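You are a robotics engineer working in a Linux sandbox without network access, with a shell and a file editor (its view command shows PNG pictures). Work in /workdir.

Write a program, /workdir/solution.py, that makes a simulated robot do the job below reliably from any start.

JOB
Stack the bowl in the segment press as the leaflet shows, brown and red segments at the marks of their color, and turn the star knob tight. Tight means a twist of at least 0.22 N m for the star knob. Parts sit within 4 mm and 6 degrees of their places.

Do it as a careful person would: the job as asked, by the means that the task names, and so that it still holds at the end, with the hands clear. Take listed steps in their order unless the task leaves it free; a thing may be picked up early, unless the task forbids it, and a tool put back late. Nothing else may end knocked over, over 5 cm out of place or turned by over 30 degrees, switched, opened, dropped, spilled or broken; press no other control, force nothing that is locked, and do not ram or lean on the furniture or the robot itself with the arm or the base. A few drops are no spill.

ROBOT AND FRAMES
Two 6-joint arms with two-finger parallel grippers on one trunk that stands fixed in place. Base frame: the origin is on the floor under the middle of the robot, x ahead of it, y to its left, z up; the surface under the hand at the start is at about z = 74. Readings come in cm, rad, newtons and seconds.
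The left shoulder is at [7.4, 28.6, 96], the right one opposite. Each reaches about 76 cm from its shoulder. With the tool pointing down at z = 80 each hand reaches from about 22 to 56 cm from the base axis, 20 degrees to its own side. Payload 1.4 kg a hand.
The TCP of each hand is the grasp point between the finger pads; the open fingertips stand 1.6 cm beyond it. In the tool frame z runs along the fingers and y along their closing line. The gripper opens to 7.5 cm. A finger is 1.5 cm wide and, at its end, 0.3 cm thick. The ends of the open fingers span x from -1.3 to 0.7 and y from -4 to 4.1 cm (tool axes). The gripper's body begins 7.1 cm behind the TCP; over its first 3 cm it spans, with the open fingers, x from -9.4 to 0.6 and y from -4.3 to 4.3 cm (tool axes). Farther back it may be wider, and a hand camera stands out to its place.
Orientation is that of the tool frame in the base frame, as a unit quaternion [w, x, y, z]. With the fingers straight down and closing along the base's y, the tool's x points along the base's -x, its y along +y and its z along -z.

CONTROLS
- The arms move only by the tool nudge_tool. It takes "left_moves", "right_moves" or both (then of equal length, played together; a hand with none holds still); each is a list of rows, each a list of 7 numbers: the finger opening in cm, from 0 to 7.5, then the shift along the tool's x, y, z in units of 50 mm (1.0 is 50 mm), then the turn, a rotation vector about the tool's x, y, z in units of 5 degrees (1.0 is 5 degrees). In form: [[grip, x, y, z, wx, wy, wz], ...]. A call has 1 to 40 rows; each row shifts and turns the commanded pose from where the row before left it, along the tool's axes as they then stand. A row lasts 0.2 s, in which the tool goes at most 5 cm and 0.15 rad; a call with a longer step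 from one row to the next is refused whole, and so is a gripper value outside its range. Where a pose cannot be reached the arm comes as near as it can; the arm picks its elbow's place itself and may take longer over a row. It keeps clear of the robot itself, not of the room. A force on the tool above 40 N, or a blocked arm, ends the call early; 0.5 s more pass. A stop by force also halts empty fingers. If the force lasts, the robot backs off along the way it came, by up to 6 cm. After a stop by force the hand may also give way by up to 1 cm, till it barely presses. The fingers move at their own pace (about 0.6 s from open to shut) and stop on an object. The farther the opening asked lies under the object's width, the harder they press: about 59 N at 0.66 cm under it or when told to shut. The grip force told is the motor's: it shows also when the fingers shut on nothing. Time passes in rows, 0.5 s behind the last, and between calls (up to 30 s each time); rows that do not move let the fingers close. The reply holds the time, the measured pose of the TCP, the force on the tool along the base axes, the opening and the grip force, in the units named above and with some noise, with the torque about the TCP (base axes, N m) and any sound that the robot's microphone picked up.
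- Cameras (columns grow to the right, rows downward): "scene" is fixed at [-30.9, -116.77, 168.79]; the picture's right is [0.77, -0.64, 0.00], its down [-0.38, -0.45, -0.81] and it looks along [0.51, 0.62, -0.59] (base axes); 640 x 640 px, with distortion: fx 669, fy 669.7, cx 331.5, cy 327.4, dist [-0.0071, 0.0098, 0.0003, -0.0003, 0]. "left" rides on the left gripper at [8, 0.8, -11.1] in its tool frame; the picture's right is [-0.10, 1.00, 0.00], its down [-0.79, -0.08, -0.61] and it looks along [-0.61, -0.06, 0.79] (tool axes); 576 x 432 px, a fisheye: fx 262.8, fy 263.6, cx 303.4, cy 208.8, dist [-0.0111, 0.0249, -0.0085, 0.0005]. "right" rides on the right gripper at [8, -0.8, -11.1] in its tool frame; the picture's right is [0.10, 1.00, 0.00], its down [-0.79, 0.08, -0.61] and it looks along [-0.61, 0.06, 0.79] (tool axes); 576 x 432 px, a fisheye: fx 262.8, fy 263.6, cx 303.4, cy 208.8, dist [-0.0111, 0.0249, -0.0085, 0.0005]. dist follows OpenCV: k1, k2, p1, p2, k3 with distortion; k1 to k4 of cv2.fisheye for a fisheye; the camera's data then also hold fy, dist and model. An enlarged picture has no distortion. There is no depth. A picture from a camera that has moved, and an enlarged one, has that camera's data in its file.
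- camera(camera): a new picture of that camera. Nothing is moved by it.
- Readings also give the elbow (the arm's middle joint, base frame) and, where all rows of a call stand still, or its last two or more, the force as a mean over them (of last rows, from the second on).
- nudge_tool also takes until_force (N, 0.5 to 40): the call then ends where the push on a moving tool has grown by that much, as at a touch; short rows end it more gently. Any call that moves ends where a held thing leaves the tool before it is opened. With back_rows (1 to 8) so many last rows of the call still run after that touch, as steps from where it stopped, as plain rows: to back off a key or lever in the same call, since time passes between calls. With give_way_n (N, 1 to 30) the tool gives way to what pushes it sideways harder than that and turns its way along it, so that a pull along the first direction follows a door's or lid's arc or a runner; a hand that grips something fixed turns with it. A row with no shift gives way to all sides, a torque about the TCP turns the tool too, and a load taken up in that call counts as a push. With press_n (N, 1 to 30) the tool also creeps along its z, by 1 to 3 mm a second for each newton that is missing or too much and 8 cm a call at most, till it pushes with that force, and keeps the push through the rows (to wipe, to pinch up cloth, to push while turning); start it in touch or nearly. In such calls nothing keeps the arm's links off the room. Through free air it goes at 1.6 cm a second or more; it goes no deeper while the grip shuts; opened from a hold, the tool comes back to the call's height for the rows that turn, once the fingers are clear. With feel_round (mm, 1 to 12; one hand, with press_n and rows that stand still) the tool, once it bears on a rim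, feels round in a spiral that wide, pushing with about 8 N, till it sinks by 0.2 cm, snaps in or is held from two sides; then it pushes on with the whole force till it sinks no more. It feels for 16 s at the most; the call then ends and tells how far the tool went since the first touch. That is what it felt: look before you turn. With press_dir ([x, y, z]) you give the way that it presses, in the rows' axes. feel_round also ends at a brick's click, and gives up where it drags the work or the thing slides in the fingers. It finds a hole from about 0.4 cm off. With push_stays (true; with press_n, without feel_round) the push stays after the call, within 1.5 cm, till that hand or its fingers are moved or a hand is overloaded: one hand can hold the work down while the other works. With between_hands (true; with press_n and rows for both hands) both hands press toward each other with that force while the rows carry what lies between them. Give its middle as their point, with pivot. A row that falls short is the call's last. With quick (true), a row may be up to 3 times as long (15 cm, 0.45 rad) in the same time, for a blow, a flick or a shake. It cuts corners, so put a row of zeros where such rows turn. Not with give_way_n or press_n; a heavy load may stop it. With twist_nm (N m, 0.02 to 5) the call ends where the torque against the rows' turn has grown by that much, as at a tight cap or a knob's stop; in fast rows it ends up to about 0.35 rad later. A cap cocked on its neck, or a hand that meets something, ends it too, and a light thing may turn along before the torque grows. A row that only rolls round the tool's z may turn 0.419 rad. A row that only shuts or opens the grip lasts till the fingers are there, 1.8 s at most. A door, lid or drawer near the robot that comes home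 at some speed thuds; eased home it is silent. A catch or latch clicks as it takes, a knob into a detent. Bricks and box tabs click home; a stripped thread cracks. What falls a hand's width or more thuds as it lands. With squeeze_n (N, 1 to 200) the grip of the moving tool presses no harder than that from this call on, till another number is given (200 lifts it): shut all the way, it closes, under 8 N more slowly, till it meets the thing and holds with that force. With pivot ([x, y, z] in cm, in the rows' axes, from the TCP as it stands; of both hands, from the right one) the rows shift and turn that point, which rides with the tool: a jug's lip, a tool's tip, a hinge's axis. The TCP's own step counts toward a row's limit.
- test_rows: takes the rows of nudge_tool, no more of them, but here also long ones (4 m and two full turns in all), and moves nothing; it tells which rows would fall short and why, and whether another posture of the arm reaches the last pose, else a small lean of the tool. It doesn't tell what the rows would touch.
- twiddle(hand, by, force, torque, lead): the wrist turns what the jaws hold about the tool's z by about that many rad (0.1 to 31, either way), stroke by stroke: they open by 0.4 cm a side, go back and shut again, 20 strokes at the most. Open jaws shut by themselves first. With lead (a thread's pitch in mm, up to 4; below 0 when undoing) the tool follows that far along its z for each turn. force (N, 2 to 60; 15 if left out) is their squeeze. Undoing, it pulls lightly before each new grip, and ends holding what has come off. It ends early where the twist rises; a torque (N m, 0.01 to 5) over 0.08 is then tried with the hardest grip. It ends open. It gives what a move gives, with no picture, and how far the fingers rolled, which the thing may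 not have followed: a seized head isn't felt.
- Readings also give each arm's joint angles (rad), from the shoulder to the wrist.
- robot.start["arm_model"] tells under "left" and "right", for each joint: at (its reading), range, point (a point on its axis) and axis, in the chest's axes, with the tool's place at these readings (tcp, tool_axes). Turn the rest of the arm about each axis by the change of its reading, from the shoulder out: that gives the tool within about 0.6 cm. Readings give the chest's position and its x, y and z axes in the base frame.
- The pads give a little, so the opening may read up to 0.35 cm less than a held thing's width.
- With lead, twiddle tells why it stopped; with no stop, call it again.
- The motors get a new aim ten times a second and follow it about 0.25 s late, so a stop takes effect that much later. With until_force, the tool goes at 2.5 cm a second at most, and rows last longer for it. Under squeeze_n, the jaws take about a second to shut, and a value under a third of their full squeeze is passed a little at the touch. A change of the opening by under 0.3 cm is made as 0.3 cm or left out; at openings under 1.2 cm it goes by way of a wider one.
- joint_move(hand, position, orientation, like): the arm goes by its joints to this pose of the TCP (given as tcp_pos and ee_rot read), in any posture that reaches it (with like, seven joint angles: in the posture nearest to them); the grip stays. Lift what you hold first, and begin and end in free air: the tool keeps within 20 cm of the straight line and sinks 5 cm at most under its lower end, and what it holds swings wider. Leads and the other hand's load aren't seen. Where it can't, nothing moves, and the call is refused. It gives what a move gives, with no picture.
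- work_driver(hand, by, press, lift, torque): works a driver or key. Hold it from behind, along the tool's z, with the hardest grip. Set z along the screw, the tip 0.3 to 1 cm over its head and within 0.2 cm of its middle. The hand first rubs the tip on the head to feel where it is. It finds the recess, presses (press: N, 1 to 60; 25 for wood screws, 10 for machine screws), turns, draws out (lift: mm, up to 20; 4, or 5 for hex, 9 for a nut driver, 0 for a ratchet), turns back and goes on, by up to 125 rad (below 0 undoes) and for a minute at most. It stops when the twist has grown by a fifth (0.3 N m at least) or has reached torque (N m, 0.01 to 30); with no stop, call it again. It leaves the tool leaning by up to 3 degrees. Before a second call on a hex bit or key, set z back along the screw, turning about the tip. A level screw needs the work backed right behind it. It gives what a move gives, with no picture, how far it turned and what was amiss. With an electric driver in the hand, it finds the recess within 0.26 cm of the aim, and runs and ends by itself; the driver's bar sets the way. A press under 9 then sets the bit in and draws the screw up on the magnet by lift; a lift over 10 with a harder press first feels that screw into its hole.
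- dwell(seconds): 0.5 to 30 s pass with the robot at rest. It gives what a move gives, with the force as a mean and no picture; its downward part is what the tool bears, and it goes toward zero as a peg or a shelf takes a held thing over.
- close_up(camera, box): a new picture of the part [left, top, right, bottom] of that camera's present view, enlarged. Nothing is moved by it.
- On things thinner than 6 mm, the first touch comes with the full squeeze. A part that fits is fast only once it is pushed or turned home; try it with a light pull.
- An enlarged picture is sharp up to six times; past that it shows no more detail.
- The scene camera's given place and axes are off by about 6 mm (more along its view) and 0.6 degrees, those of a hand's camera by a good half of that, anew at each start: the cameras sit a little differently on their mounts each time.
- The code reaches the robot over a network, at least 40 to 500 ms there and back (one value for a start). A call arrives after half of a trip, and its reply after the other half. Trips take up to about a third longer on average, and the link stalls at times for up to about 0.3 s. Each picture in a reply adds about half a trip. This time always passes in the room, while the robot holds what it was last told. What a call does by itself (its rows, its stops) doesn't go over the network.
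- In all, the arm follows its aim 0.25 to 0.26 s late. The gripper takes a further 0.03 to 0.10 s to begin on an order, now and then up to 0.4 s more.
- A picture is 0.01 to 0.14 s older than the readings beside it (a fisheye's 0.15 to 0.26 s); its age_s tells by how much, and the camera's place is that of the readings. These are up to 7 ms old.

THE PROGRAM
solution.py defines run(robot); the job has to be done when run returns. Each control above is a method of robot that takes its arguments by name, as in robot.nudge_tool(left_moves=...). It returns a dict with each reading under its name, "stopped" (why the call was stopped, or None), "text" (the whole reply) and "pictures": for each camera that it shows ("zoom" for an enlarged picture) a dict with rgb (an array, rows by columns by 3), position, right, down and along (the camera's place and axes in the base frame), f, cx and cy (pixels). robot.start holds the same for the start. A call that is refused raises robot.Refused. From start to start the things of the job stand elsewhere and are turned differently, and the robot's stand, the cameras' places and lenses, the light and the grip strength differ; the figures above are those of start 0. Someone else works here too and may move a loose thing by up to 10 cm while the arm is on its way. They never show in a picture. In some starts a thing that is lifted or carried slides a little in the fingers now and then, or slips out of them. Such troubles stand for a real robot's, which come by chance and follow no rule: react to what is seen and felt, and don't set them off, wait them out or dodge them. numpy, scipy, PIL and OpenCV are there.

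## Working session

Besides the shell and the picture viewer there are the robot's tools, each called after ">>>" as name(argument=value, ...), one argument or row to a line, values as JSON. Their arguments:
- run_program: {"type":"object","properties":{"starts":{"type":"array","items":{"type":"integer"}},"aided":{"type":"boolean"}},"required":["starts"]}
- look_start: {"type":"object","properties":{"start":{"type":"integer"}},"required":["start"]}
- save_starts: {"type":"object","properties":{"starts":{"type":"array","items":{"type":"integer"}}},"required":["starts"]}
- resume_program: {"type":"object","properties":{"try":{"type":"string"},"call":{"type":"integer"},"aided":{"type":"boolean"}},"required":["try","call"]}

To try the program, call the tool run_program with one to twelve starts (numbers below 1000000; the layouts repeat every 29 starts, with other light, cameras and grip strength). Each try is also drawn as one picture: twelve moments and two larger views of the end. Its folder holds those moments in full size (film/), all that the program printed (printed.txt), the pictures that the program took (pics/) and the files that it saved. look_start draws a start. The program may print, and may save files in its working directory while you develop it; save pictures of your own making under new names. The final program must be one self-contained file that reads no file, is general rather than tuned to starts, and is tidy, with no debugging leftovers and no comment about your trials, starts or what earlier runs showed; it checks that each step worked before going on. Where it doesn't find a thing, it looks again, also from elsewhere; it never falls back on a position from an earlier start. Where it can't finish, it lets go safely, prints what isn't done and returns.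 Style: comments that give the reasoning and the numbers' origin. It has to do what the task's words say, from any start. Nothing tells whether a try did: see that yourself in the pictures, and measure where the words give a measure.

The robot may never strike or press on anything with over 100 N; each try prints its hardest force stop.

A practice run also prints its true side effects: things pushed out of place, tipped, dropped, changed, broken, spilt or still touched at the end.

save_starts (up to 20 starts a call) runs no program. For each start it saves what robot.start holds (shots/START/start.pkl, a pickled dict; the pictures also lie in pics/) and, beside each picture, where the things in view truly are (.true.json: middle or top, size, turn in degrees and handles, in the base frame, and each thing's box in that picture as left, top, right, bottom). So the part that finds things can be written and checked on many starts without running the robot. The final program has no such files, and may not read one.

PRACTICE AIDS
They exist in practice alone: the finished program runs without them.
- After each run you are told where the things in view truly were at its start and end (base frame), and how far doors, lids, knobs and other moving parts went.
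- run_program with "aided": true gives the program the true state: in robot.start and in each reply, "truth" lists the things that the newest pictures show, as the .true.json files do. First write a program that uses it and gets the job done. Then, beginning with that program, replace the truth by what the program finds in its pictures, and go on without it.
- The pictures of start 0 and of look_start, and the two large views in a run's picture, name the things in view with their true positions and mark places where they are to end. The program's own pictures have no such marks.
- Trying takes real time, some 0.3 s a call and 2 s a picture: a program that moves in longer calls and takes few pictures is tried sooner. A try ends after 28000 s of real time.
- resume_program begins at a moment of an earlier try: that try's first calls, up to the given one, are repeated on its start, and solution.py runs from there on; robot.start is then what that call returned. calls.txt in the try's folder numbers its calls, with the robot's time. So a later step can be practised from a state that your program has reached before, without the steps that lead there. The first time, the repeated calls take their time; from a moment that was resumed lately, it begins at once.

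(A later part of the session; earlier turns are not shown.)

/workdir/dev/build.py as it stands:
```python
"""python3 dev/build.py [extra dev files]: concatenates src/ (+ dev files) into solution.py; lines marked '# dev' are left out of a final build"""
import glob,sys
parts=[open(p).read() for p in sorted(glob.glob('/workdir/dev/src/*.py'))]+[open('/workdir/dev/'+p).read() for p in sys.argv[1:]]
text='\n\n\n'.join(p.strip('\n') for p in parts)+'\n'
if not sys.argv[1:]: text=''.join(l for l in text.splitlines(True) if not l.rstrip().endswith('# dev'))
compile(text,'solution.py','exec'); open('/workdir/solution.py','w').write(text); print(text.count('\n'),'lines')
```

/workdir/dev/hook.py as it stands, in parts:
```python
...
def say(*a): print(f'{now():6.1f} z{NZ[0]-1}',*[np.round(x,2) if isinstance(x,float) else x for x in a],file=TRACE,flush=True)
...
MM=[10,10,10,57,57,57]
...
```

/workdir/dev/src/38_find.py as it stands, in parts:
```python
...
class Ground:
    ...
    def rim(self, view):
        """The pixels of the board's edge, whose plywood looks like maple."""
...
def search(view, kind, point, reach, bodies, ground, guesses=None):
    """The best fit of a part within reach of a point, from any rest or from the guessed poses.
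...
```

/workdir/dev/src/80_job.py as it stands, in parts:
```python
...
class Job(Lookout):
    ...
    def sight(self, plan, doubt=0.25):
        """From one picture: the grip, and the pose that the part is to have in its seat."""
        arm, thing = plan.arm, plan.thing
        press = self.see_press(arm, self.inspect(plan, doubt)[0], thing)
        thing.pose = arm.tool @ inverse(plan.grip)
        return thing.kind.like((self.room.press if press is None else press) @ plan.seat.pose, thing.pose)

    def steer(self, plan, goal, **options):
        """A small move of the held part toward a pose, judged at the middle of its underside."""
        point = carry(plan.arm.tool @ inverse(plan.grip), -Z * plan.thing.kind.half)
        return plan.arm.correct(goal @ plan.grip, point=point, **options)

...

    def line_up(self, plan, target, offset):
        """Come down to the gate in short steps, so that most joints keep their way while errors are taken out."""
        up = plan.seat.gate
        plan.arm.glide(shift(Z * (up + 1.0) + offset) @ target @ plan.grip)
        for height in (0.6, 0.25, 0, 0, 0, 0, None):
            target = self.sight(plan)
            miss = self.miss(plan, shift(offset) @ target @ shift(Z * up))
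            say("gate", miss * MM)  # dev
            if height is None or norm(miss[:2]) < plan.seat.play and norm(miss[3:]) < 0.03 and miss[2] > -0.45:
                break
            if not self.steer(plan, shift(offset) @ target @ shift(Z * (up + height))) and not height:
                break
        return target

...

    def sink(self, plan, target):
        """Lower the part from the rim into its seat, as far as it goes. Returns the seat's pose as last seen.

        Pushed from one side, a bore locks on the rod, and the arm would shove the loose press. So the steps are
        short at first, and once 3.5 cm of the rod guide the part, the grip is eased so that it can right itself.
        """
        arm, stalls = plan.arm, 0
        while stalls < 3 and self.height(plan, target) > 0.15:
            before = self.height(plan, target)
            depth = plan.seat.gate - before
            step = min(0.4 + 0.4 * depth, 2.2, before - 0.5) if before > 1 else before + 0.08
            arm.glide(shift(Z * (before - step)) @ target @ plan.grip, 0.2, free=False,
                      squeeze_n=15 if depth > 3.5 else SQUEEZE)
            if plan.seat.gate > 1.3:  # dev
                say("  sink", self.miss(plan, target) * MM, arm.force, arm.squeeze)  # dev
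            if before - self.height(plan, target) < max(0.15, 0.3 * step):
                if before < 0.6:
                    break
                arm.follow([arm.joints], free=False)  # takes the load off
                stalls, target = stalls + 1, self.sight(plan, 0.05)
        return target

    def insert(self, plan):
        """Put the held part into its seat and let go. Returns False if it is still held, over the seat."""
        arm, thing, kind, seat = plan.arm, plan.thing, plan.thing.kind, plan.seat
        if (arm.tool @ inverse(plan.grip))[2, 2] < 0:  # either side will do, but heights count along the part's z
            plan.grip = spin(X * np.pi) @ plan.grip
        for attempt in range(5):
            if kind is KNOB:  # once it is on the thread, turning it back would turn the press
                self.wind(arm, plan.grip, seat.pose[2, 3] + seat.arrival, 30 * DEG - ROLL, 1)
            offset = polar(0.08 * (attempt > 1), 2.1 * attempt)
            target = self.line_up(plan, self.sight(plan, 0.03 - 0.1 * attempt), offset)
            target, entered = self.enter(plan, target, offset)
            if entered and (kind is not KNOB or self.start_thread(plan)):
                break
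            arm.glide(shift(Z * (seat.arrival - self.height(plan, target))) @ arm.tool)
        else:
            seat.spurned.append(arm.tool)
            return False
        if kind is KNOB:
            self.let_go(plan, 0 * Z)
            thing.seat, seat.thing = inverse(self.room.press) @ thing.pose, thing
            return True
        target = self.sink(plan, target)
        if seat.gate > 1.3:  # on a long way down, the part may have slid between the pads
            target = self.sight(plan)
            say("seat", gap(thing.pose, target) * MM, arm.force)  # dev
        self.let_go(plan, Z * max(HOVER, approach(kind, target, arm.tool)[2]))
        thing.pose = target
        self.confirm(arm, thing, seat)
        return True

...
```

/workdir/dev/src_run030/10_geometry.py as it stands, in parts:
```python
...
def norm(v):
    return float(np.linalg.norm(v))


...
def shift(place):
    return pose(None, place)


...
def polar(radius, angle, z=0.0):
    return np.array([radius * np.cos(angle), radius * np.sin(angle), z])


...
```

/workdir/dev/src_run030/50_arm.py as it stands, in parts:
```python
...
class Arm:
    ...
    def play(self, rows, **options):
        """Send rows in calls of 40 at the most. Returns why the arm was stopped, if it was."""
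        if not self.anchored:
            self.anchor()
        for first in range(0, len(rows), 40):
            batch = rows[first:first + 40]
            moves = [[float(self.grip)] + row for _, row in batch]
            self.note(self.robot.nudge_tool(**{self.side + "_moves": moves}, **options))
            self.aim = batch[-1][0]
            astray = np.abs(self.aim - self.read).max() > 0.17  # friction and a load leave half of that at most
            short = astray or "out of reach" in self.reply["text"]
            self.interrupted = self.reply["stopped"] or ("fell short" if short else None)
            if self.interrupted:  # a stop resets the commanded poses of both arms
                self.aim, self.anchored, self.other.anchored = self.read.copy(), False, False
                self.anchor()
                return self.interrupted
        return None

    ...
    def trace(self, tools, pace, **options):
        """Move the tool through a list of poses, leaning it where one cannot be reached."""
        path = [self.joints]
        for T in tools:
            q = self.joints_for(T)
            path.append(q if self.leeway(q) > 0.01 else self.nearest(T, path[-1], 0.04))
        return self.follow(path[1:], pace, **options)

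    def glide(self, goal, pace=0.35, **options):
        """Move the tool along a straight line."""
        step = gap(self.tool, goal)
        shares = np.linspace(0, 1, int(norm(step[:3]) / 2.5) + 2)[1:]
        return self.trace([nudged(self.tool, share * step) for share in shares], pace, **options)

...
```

>>> run_program(
  starts=[147,168,162,149,152,160,148],
  aided=true,
)

```text
start 147: the program ran to its end; ended at 1193 s after 628 calls; force stops 0; side effects: none; picture: runs/035_start147/film.png
truly, at the start (base frame, cm): segment press middle [38.7, -20.0, 83.3], turned -90.0 degrees; maple segment middle [33.0, -6.1, 76.6], turned 160.0 degrees; walnut segment middle [31.5, 8.6, 76.6], turned -88.0 degrees; maple segment middle [24.7, 2.8, 75.2], turned 73.0 degrees; padauk segment middle [35.8, 22.4, 76.6], turned -99.0 degrees; maple segment middle [37.7, -5.0, 76.6], turned -89.0 degrees; walnut segment middle [37.7, 8.6, 76.6], turned -93.0 degrees; maple segment middle [37.7, 1.8, 76.6], turned -86.0 degrees; padauk segment middle [37.7, 15.4, 76.6], turned -90.0 degrees; maple segment middle [44.6, -2.1, 76.6], turned 71.0 degrees; walnut segment middle [45.1, 13.3, 76.6], turned 38.0 degrees; maple segment middle [43.7, 4.1, 76.6], turned -2.0 degrees; padauk segment middle [42.8, 25.8, 75.2], turned 19.0 degrees; centering spider middle [57.1, 3.9, 79.0], turned -107.0 degrees; large walnut ring middle [31.1, -38.7, 76.4], turned 179.0 degrees; middle maple ring middle [44.6, -58.6, 76.4], turned -165.0 degrees
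truly, at the end (base frame, cm): segment press middle [38.7, -20.0, 83.3], turned -90.0 degrees; maple segment middle [45.3, -20.0, 79.1], turned -90.0 degrees; walnut segment middle [38.7, -26.6, 79.1], turned -180.0 degrees; maple segment middle [35.4, -25.7, 79.1], turned -30.0 degrees; padauk segment middle [32.9, -23.3, 79.1], turned 120.0 degrees; maple segment middle [32.1, -19.9, 79.1], turned 90.0 degrees; walnut segment middle [44.4, -16.7, 79.1], turned -59.0 degrees; maple segment middle [42.0, -25.8, 79.1], turned -150.0 degrees; padauk segment middle [38.7, -13.3, 79.1], turned 0.0 degrees; maple segment middle [35.3, -14.3, 79.1], turned 30.0 degrees; walnut segment middle [32.9, -16.7, 79.1], turned 60.0 degrees; maple segment middle [42.0, -14.2, 79.1], turned -30.0 degrees; padauk segment middle [44.5, -23.3, 79.1], turned 60.0 degrees; centering spider middle [57.1, 3.9, 79.0], turned -107.0 degrees; large walnut ring middle [31.1, -38.7, 76.4], turned 179.0 degrees; middle maple ring middle [44.6, -58.6, 76.4], turned -165.0 degrees
Not done: the star knob is not tight

start 168: the program ran to its end; ended at 969 s after 609 calls; force stops 0; side effects: none; picture: runs/035_start168/film.png
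truly, at the start (base frame, cm): segment press middle [38.7, -20.0, 83.3], turned -90.0 degrees; maple segment middle [24.9, -3.5, 75.5], turned -81.0 degrees; walnut segment middle [31.5, 8.6, 76.6], turned -88.0 degrees; maple segment middle [26.3, 0.2, 75.2], turned 100.0 degrees; padauk segment middle [34.9, 21.4, 76.6], turned -137.0 degrees; maple segment middle [37.7, -5.0, 76.6], turned -89.0 degrees; walnut segment middle [37.7, 8.6, 76.6], turned -93.0 degrees; maple segment middle [37.7, 1.8, 76.6], turned -86.0 degrees; padauk segment middle [37.7, 15.4, 76.6], turned -90.0 degrees; maple segment middle [43.9, -5.0, 76.6], turned -94.0 degrees; walnut segment middle [43.9, 8.6, 76.6], turned -87.0 degrees; maple segment middle [43.9, 1.8, 76.6], turned -91.0 degrees; padauk segment middle [42.5, 24.0, 76.1], turned 38.0 degrees; centering spider middle [57.9, 7.2, 79.0], turned 149.0 degrees; large walnut ring middle [37.3, -40.0, 76.4], turned -90.0 degrees; middle maple ring middle [45.0, -55.5, 76.4], turned -90.0 degrees
truly, at the end (base frame, cm): segment press middle [38.7, -20.0, 83.3], turned -90.0 degrees; maple segment middle [35.4, -14.3, 79.1], turned 30.0 degrees; walnut segment middle [38.7, -26.6, 79.1], turned -180.0 degrees; maple segment middle [42.0, -14.2, 79.1], turned 150.0 degrees; padauk segment middle [44.4, -23.4, 79.1], turned -120.0 degrees; maple segment middle [45.3, -20.0, 79.1], turned -89.0 degrees; walnut segment middle [44.5, -16.7, 79.1], turned -60.0 degrees; maple segment middle [42.0, -25.8, 79.1], turned -151.0 degrees; padauk segment middle [33.0, -23.3, 79.1], turned 120.0 degrees; maple segment middle [35.4, -25.7, 79.1], turned 150.0 degrees; walnut segment middle [32.9, -16.7, 79.1], turned 60.0 degrees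; maple segment middle [32.1, -20.0, 79.1], turned 90.0 degrees; padauk segment middle [38.7, -13.4, 79.1], turned 0.0 degrees; centering spider middle [57.9, 7.2, 79.0], turned 149.0 degrees; large walnut ring middle [37.3, -40.0, 76.4], turned -90.0 degrees; middle maple ring middle [45.0, -55.5, 76.4], turned -90.0 degrees
Not done: the star knob is not tight

start 162: the program ran to its end; ended at 834 s after 526 calls; force stops 0; side effects: none; picture: runs/035_start162/film.png
truly, at the start (base frame, cm): segment press middle [38.7, -20.0, 83.3], turned -90.0 degrees; maple segment middle [25.4, -6.4, 75.2], turned 93.0 degrees; walnut segment middle [31.5, 8.6, 76.6], turned -88.0 degrees; maple segment middle [31.5, 1.8, 76.6], turned -92.0 degrees; padauk segment middle [31.5, 15.4, 76.6], turned -85.0 degrees; maple segment middle [39.4, -6.0, 76.6], turned 103.0 degrees; walnut segment middle [38.9, 9.3, 76.6], turned -156.0 degrees; maple segment middle [37.7, 1.8, 76.6], turned -86.0 degrees; padauk segment middle [39.3, 25.6, 75.2], turned -13.0 degrees; maple segment middle [43.9, -5.0, 76.6], turned -94.0 degrees; walnut segment middle [43.9, 8.6, 76.6], turned -87.0 degrees; maple segment middle [43.9, 1.8, 76.6], turned -91.0 degrees; padauk segment middle [41.4, 18.2, 76.6], turned 131.0 degrees; centering spider middle [53.3, 13.8, 79.0], turned 14.0 degrees; large walnut ring middle [37.3, -40.0, 76.4], turned -90.0 degrees; middle maple ring middle [45.0, -55.5, 76.4], turned -90.0 degrees
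truly, at the end (base frame, cm): segment press middle [38.7, -20.0, 83.3], turned -90.0 degrees; maple segment middle [42.0, -14.3, 79.1], turned 150.0 degrees; walnut segment middle [38.7, -26.6, 79.1], turned -180.0 degrees; maple segment middle [45.3, -20.0, 79.1], turned -89.0 degrees; padauk segment middle [32.9, -23.3, 79.1], turned 120.0 degrees; maple segment middle [35.3, -14.3, 79.1], turned 30.0 degrees; walnut segment middle [44.4, -16.7, 79.1], turned -59.0 degrees; maple segment middle [42.0, -25.8, 79.1], turned -150.0 degrees; padauk segment middle [44.4, -23.3, 79.1], turned 60.0 degrees; maple segment middle [32.1, -20.0, 79.1], turned 90.0 degrees; walnut segment middle [32.9, -16.7, 79.1], turned 60.0 degrees; maple segment middle [35.4, -25.7, 79.1], turned 150.0 degrees; padauk segment middle [38.7, -13.4, 79.1], turned 0.0 degrees; centering spider middle [53.3, 13.8, 79.0], turned 14.0 degrees; large walnut ring middle [37.3, -40.0, 76.4], turned -90.0 degrees; middle maple ring middle [45.0, -55.5, 76.4], turned -90.0 degrees
Not done: the star knob is not tight

start 149: the program ran to its end; ended at 988 s after 575 calls; force stops 0; side effects: none; picture: runs/035_start149/film.png
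truly, at the start (base frame, cm): segment press middle [38.7, -20.0, 83.3], turned -90.0 degrees; maple segment middle [31.5, -5.0, 76.6], turned -95.0 degrees; walnut segment middle [31.8, 10.2, 76.6], turned -91.0 degrees; maple segment middle [29.8, 0.3, 76.6], turned 38.0 degrees; padauk segment middle [25.8, 16.0, 75.2], turned 92.0 degrees; maple segment middle [37.7, -5.0, 76.6], turned -89.0 degrees; walnut segment middle [37.2, 10.0, 76.6], turned 44.0 degrees; maple segment middle [37.7, 1.8, 76.6], turned -86.0 degrees; padauk segment middle [35.6, 15.3, 76.6], turned 90.0 degrees; maple segment middle [43.9, -5.0, 76.6], turned -94.0 degrees; walnut segment middle [43.7, 10.9, 76.6], turned -95.0 degrees; maple segment middle [43.9, 1.8, 76.6], turned -91.0 degrees; padauk segment middle [45.1, 16.6, 76.6], turned -175.0 degrees; centering spider middle [61.3, -3.2, 79.0], turned -107.0 degrees; large walnut ring middle [37.3, -40.0, 76.4], turned -90.0 degrees; middle maple ring middle [45.0, -55.5, 76.4], turned -90.0 degrees
truly, at the end (base frame, cm): segment press middle [38.7, -20.0, 83.3], turned -90.0 degrees; maple segment middle [32.2, -20.0, 79.1], turned 90.0 degrees; walnut segment middle [38.7, -26.6, 79.1], turned -180.0 degrees; maple segment middle [35.4, -14.3, 79.1], turned 30.0 degrees; padauk segment middle [44.4, -23.3, 79.1], turned 60.0 degrees; maple segment middle [45.4, -20.0, 79.1], turned -90.0 degrees; walnut segment middle [33.0, -16.7, 79.1], turned 59.0 degrees; maple segment middle [35.4, -25.7, 79.1], turned 151.0 degrees; padauk segment middle [38.7, -13.3, 79.1], turned 0.0 degrees; maple segment middle [42.0, -25.7, 79.1], turned -150.0 degrees; walnut segment middle [44.4, -16.6, 79.1], turned -60.0 degrees;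 maple segment middle [42.0, -14.2, 79.1], turned -30.0 degrees; padauk segment middle [33.0, -23.3, 79.1], turned 121.0 degrees; centering spider middle [61.3, -3.2, 79.0], turned -107.0 degrees; large walnut ring middle [37.3, -40.0, 76.4], turned -90.0 degrees; middle maple ring middle [45.0, -55.5, 76.4], turned -90.0 degrees
Not done: the star knob is not tight

start 152: the program ran to its end; ended at 1101 s after 584 calls; force stops 0; side effects: none; picture: runs/035_start152/film.png
truly, at the start (base frame, cm): segment press middle [38.7, 30.0, 83.3], turned -90.0 degrees; maple segment middle [31.5, 45.0, 76.6], turned -95.0 degrees; walnut segment middle [31.5, 58.6, 76.6], turned -88.0 degrees; maple segment middle [31.5, 51.8, 76.6], turned -92.0 degrees; padauk segment middle [30.4, 74.1, 76.1], turned -58.0 degrees; maple segment middle [37.7, 45.0, 76.6], turned -89.0 degrees; walnut segment middle [37.7, 58.6, 76.6], turned -93.0 degrees; maple segment middle [37.7, 51.8, 76.6], turned -86.0 degrees; padauk segment middle [38.1, 72.1, 76.6], turned -36.0 degrees; maple segment middle [43.9, 45.0, 76.6], turned -94.0 degrees; walnut segment middle [44.8, 58.1, 76.6], turned 5.0 degrees; maple segment middle [42.1, 51.2, 76.6], turned -102.0 degrees; padauk segment middle [43.1, 75.1, 75.2], turned -151.0 degrees; centering spider middle [62.0, 63.7, 79.0], turned 152.0 degrees; large walnut ring middle [37.3, 10.0, 76.4], turned -90.0 degrees; middle maple ring middle [45.0, -5.5, 76.4], turned -90.0 degrees
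truly, at the end (base frame, cm): segment press middle [38.7, 30.0, 83.3], turned -90.0 degrees; maple segment middle [35.4, 24.3, 79.1], turned 150.0 degrees; walnut segment middle [38.7, 23.4, 79.1], turned -180.0 degrees; maple segment middle [42.0, 35.7, 79.1], turned -31.0 degrees; padauk segment middle [33.0, 26.7, 79.1], turned 121.0 degrees; maple segment middle [32.1, 30.0, 79.1], turned 90.0 degrees; walnut segment middle [44.4, 33.3, 79.1], turned -61.0 degrees; maple segment middle [35.4, 35.6, 79.1], turned 30.0 degrees; padauk segment middle [44.4, 26.7, 79.1], turned 60.0 degrees; maple segment middle [42.0, 24.2, 79.1], turned -150.0 degrees; walnut segment middle [33.0, 33.3, 79.1], turned 60.0 degrees; maple segment middle [45.3, 29.9, 79.1], turned -90.0 degrees; padauk segment middle [38.7, 36.6, 79.1], turned -1.0 degrees; centering spider middle [62.0, 63.7, 79.0], turned 152.0 degrees; large walnut ring middle [37.3, 10.0, 76.4], turned -90.0 degrees; middle maple ring middle [45.0, -5.5, 76.4], turned -90.0 degrees
Not done: the star knob is not tight

start 160: the program ran to its end; ended at 907 s after 554 calls; force stops 0; side effects: none; picture: runs/035_start160/film.png
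truly, at the start (base frame, cm): segment press middle [38.7, 30.0, 83.3], turned -90.0 degrees; maple segment middle [31.5, 45.0, 76.6], turned -95.0 degrees; walnut segment middle [31.5, 58.6, 76.6], turned -88.0 degrees; maple segment middle [31.5, 51.8, 76.6], turned -92.0 degrees; padauk segment middle [29.1, 66.6, 76.6], turned -14.0 degrees; maple segment middle [37.7, 45.0, 76.6], turned -89.0 degrees; walnut segment middle [37.7, 58.6, 76.6], turned -93.0 degrees; maple segment middle [37.7, 51.8, 76.6], turned -86.0 degrees; padauk segment middle [39.0, 71.1, 76.6], turned 123.0 degrees; maple segment middle [45.5, 43.1, 76.6], turned 6.0 degrees; walnut segment middle [42.3, 60.2, 76.6], turned -9.0 degrees; maple segment middle [43.6, 55.0, 76.6], turned -11.0 degrees; padauk segment middle [46.4, 76.9, 75.2], turned 12.0 degrees; centering spider middle [56.7, 61.0, 79.0], turned -138.0 degrees; large walnut ring middle [37.3, 10.0, 76.4], turned -90.0 degrees; middle maple ring middle [45.0, -5.5, 76.4], turned -90.0 degrees
truly, at the end (base frame, cm): segment press middle [38.7, 30.0, 83.3], turned -90.0 degrees; maple segment middle [32.1, 30.1, 79.1], turned 90.0 degrees; walnut segment middle [38.7, 23.4, 79.1], turned 180.0 degrees; maple segment middle [35.4, 24.3, 79.1], turned 150.0 degrees; padauk segment middle [38.7, 36.6, 79.1], turned 0.0 degrees; maple segment middle [42.0, 35.8, 79.1], turned -30.0 degrees; walnut segment middle [44.5, 33.3, 79.1], turned -60.0 degrees; maple segment middle [42.0, 24.3, 79.1], turned -150.0 degrees; padauk segment middle [33.0, 26.7, 79.1], turned 121.0 degrees; maple segment middle [35.4, 35.7, 79.1], turned 30.0 degrees; walnut segment middle [33.0, 33.3, 79.1], turned 59.0 degrees; maple segment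 middle [45.3, 30.1, 79.1], turned -90.0 degrees; padauk segment middle [44.5, 26.7, 79.1], turned -120.0 degrees; centering spider middle [56.7, 61.0, 79.0], turned -138.0 degrees; large walnut ring middle [37.3, 10.0, 76.4], turned -90.0 degrees; middle maple ring middle [45.0, -5.5, 76.4], turned -90.0 degrees
Not done: the star knob is not tight

start 148: the program ran to its end; ended at 872 s after 531 calls; force stops 0; side effects: none; picture: runs/035_start148/film.png
truly, at the start (base frame, cm): segment press middle [28.7, -20.0, 83.3], turned -90.0 degrees; maple segment middle [20.7, -3.1, 76.6], turned -65.0 degrees; walnut segment middle [20.0, 13.4, 76.6], turned 50.0 degrees; maple segment middle [20.1, 2.6, 76.6], turned -121.0 degrees; padauk segment middle [23.1, 27.9, 75.1], turned 2.0 degrees; maple segment middle [27.7, -5.0, 76.6], turned -89.0 degrees; walnut segment middle [27.7, 8.6, 76.6], turned -93.0 degrees; maple segment middle [27.7, 1.8, 76.6], turned -86.0 degrees; padauk segment middle [27.7, 15.4, 76.6], turned -90.0 degrees; maple segment middle [34.4, -2.5, 76.6], turned 161.0 degrees; walnut segment middle [33.9, 8.6, 76.6], turned -87.0 degrees; maple segment middle [34.9, 3.5, 76.6], turned 0.0 degrees; padauk segment middle [32.4, 21.5, 76.6], turned -154.0 degrees; centering spider middle [51.6, 4.7, 79.0], turned 138.0 degrees; large walnut ring middle [27.3, -40.0, 76.4], turned -90.0 degrees; middle maple ring middle [35.1, -60.9, 76.4], turned -165.0 degrees
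truly, at the end (base frame, cm): segment press middle [28.9, -20.1, 83.3], turned -91.0 degrees; maple segment middle [32.3, -14.3, 79.1], turned -31.0 degrees; walnut segment middle [23.2, -16.7, 79.1], turned 59.0 degrees; maple segment middle [22.3, -20.0, 79.1], turned 90.0 degrees; padauk segment middle [34.6, -23.5, 79.1], turned 59.0 degrees; maple segment middle [32.1, -25.9, 79.1], turned -151.0 degrees; walnut segment middle [28.7, -26.7, 79.1], turned 179.0 degrees; maple segment middle [25.5, -25.7, 79.1], turned 149.0 degrees; padauk segment middle [29.1, -13.5, 79.1], turned -1.0 degrees; maple segment middle [35.5, -20.2, 79.1], turned -91.0 degrees; walnut segment middle [34.7, -16.9, 79.1], turned -60.0 degrees; maple segment middle [25.7, -14.3, 79.1], turned 29.0 degrees; padauk segment middle [23.1, -23.2, 79.1], turned 119.0 degrees; centering spider middle [51.6, 4.7, 79.0], turned 138.0 degrees; large walnut ring middle [27.3, -40.0, 76.4], turned -90.0 degrees; middle maple ring middle [35.1, -60.9, 76.4], turned -165.0 degrees
Not done: the star knob is not tight
```

```bash
cd /workdir/dev; python3 - <<'E'
import glob,re,collections,numpy as np
H=collections.defaultdict(list)
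for d in sorted(glob.glob('/workdir/runs/035_start*')):
    for l in open(d+'/trace.txt'):
        m=re.search(r' down \[(.*?)\] (\w) (\d) (\d+)',l)
        if m and int(m[3]): v=np.array(m[1].split(),float); H[m[2]].append((v[2]>-2.5,int(m[3]),int(m[4]),np.abs(v[3:]).max()))
for k,v in sorted(H.items()):
    v=np.array(v); print(k,len(v),'ok',v[:,0].mean().round(2),'stalls',np.bincount(v[v[:,0]>0,1].astype(int)),'time',v[:,2].mean().round(),'max turn',np.sort(v[:,3])[-4:])
E
grep -h -A1 "!! " ../runs/035_start*/trace.txt | grep -v "^--" | sed 's/^ *[0-9.]* z[0-9]* *//; s/nudge_tool//' | cut -c1-170 | head -44
```

```text
B 13 ok 0.38 stalls [0 3 1 0 1] time 12.0 max turn [1.3 1.4 1.5 1.6]
C 12 ok 0.67 stalls [0 8] time 16.0 max turn [1.2 1.4 1.9 2.3]
D 19 ok 0.84 stalls [ 0 12  4] time 13.0 max turn [1.1 1.1 1.4 1.6]
!!  the left tool went since the first touch: [0.1, -0.29, -0.63] stopped in row 1 (left hand): it sank and bears again, or is held from two sides
down [-1.   0.9  1.   0.9  0.5 -0.4] C 1 17
!!  the left tool went since the first touch: [-0.01, -0.03, -0.01]
down [-2.5  0.5 -4.9  2.3  2.3  0.6] C 1 24
!!  the left tool went since the first touch: [0.01, -0.02, -0.04]
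down [-0.1 -0.6 -0.6  0.5 -1.9 -0.5] C 1 25
!!  the left tool went since the first touch: [-0.02, -0.01, -0.01]
down [ 2.  -0.6 -7.4  0.1 -0.4  0.4] C 1 22
!!  the left tool went since the first touch: [0.01, -0.02, 0.0]
down [ 0.2  0.2 -3.1 -1.3 -0.2  1.4] C 1 25
!!  the right tool went since the first touch: [-0.01, 0.0, 0.0]
down [ 3.   1.4 -6.7 -0.5 -1.2 -0.3] C 1 21
!!  the right tool went since the first touch: [-0.01, 0.0, 0.0]
down [ 0.4 -0.5  1.1 -0.3  0.2 -0.3] C 1 26
```

```bash
cd /workdir/dev; cat ../runs/035_start*/trace.txt | awk '/gate/{buf=""} /stall|hop/{gsub(/^ *[0-9.]+ z[0-9]+ +/,""); split($0,a,"]"); gsub(/ +/," ",a[1]); split(a[1],w,"["); n=split(w[2],x," "); buf=buf" "substr($1,1,1)"("x[1]","x[2]","x[3]")"} / down .* D [1-9]/{gsub(/^ *[0-9.]+ z[0-9]+ +/,""); split($0,a,"]"); split(a[1],w,"["); split(w[2],x," "); print buf" => ("x[1]","x[2]","x[3]")"}'
```

```text
 s(0.4,1.2,-4.) h(-0.3,-0.3,-5.3) s(-1.5,-0.3,-1.3) => (-1.5,-0.3,-1.3)
 s(-0.8,0.4,-0.) => (-0.8,0.4,-0.)
 s(-0.2,-0.3,-0.2) => (-0.2,-0.3,-0.1)
 s(-3.6,-2.3,-7.3) h(0.7,0.6,-7.5) s(0.8,0.8,-7.5) h(-3.4,-2.2,-11.1) => (-1.2,0.1,-0.9)
 s(-0.2,-0.2,-3.1) h(-2.5,-1.1,-5.9) s(-2.1,-0.9,-4.6) h(1.8,0.4,-7.) s(-0.1,-0.3,-2.7) h(-1.2,-0.9,-4.6) s(-2.,-0.8,-4.6) => (-2.,-0.8,-4.6)
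 s(1.,1.5,-5.5) h(-2.9,-0.6,-7.8) s(-1.2,0.3,-1.) => (-1.2,0.3,-1.)
 s(2.1,0.1,-7.5) h(1.9,-0.2,-8.) => (-1.2,-0.8,0.6)
 s(4.7,-1.4,-7.8) h(-1.3,0.,-10.4) s(-0.1,0.4,-0.2) => (-0.1,0.4,-0.1)
 s(2.,-0.9,-7.8) h(-1.7,-0.8,-11.4) => (-0.6,0.4,-0.6)
 s(-0.2,-0.3,-1.4) => (-0.2,-0.3,-1.4)
 s(4.1,-1.8,-7.9) h(-0.8,0.4,-10.4) => (0.,0.4,-0.5)
 s(-1.8,-0.3,-5.2) h(1.9,-0.5,-8.1) => (0.4,0.3,1.1)
 s(-0.5,0.9,-2.9) h(-1.,-1.3,-6.9) s(-1.8,-0.7,-5.8) h(1.5,0.1,-9.1) s(-2.,-0.3,-5.9) h(-0.6,-0.2,-10.8) s(0.1,0.3,-2.9) => (0.1,0.3,-2.9)
 s(1.9,1.,-7.) h(2.,0.7,-8.2) => (1.8,-1.2,1.3)
 s(1.3,0.3,-6.8) h(-1.,-0.8,-10.2) => (-0.9,0.2,1.)
 s(1.5,-1.1,-7.7) h(2.,0.2,-10.5) => (-0.5,0.1,0.5)
 s(-0.7,-0.3,-3.8) h(-0.3,-0.4,-4.) s(-0.5,-0.3,-3.) h(-0.4,-0.4,-5.) s(-0.4,-0.8,-2.7) h(-0.3,-0.8,-4.) s(-0.4,-0.3,-3.2) => (-0.4,-0.3,-3.2)
 s(0.2,-0.1,-1.4) => (0.2,-0.1,-1.4)
 s(-0.5,-1.7,-5.3) h(-0.7,-0.5,-7.4) => (-0.3,0.3,-0.1)
```

```bash
cd /workdir/dev; python3 - <<'E'
p='src/80_job.py'; s=open(p).read()
a=s.index('    def line_up('); b=s.index('    def sink(')
s=s[:a]+'''    def line_up(self, plan, target):
        """Come down to the gate in short steps, so that most joints keep their way while errors are taken out."""
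        up = plan.seat.gate
        plan.arm.glide(shift(Z * (up + 1.0)) @ target @ plan.grip)
        for height in (0.6, 0.25, 0, 0, 0, 0, None):
            target = self.sight(plan)
            miss = self.miss(plan, target @ shift(Z * up))
            say("gate", miss * MM)  # dev
            if height is None or norm(miss[:2]) < plan.seat.play and norm(miss[3:]) < 0.03 and miss[2] > -0.45:
                break
            if not self.steer(plan, target @ shift(Z * (up + height))) and not height:
                break
        return target

    def enter(self, plan, target):
        """Go down past the rim. Returns the seat's pose as seen anew, and whether the part went in.

        The arm presses with 15 N for each cm that it is held back, so it is led by half a cm at the most.
        Friction keeps a part that stands on the rim from sliding in; it is lifted by 3 mm and set down again.
        """
        arm, end, stalls = plan.arm, max(plan.seat.gate - 1.3, 0), 0
        while self.height(plan, target) > end + 0.12:
            before = self.height(plan, target)
            self.steer(plan, target @ shift(Z * max(before - 0.5, end - 0.08)), pace=0.12, free=False)
            say("  step", self.miss(plan, target @ shift(Z * end)) * MM, plan.arm.force)  # dev
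            if self.height(plan, target) > before - 0.1:
                stalls, target = stalls + 1, self.sight(plan)
                miss = self.miss(plan, target)
                say("  stall", miss * MM)  # dev
                if stalls == 4 or norm(miss[3:]) > 0.1 or -miss[2] < end + 0.25:
                    break
                arm.glide(shift([*miss[:2], 0.3]) @ arm.tool, 0.2, free=False)
                target = self.sight(plan)
        target = self.sight(plan)
        say("down", self.miss(plan, target @ shift(Z * end)) * MM)  # dev
        return target, self.height(plan, target) < end + (0.45 if end else 0.25)

'''+s[b:]
old='''            offset = polar(0.08 * (attempt > 1), 2.1 * attempt)
            target = self.line_up(plan, self.sight(plan, 0.03 - 0.1 * attempt), offset)
            target, entered = self.enter(plan, target, offset)
'''
assert old in s
s=s.replace(old,'''            target, entered = self.enter(plan, self.line_up(plan, self.sight(plan, 0.03 - 0.1 * attempt)))
''')
open(p,'w').write(s)
E
cat > t_stalls.py <<'E'
import glob,re,sys,collections,numpy as np
H=collections.defaultdict(collections.Counter)
for d in sorted(sum((glob.glob(f'/workdir/runs/{p}_start*') for p in sys.argv[1:]),[])):
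    st=0
    for l in open(d+'/trace.txt'):
        if 'PLAN [' in l: kind=re.search(r'\] (.*?) \[',l)[1].split()[-1]
        if ' stall ' in l: st+=1
        if ' down ' in l:
            z=float(re.search(r'\[(.*?)\]',l)[1].split()[2]); ok=z>(-2.5 if kind in('segment','knob') else -4.5); H[kind][st if ok else 'F']+=1; st=0
for k,v in H.items(): print(k,sorted(v.items(),key=str))
E
python3 t_stalls.py 025 027 029 030; python3 build.py hook.py
```

```text
segment [('F', 257), (0, 438), (1, 87), (2, 33), (3, 9), (4, 7)]
spider [('F', 4), (0, 40), (1, 6), (3, 2)]
ring [(0, 62), (1, 71), (2, 1), (4, 4)]
disc [('F', 4), (0, 41), (1, 4), (4, 1)]
washer [('F', 5), (0, 35), (1, 6), (2, 3), (3, 1)]
knob [('F', 2), (0, 38), (1, 12), (3, 1)]
2749 lines
```

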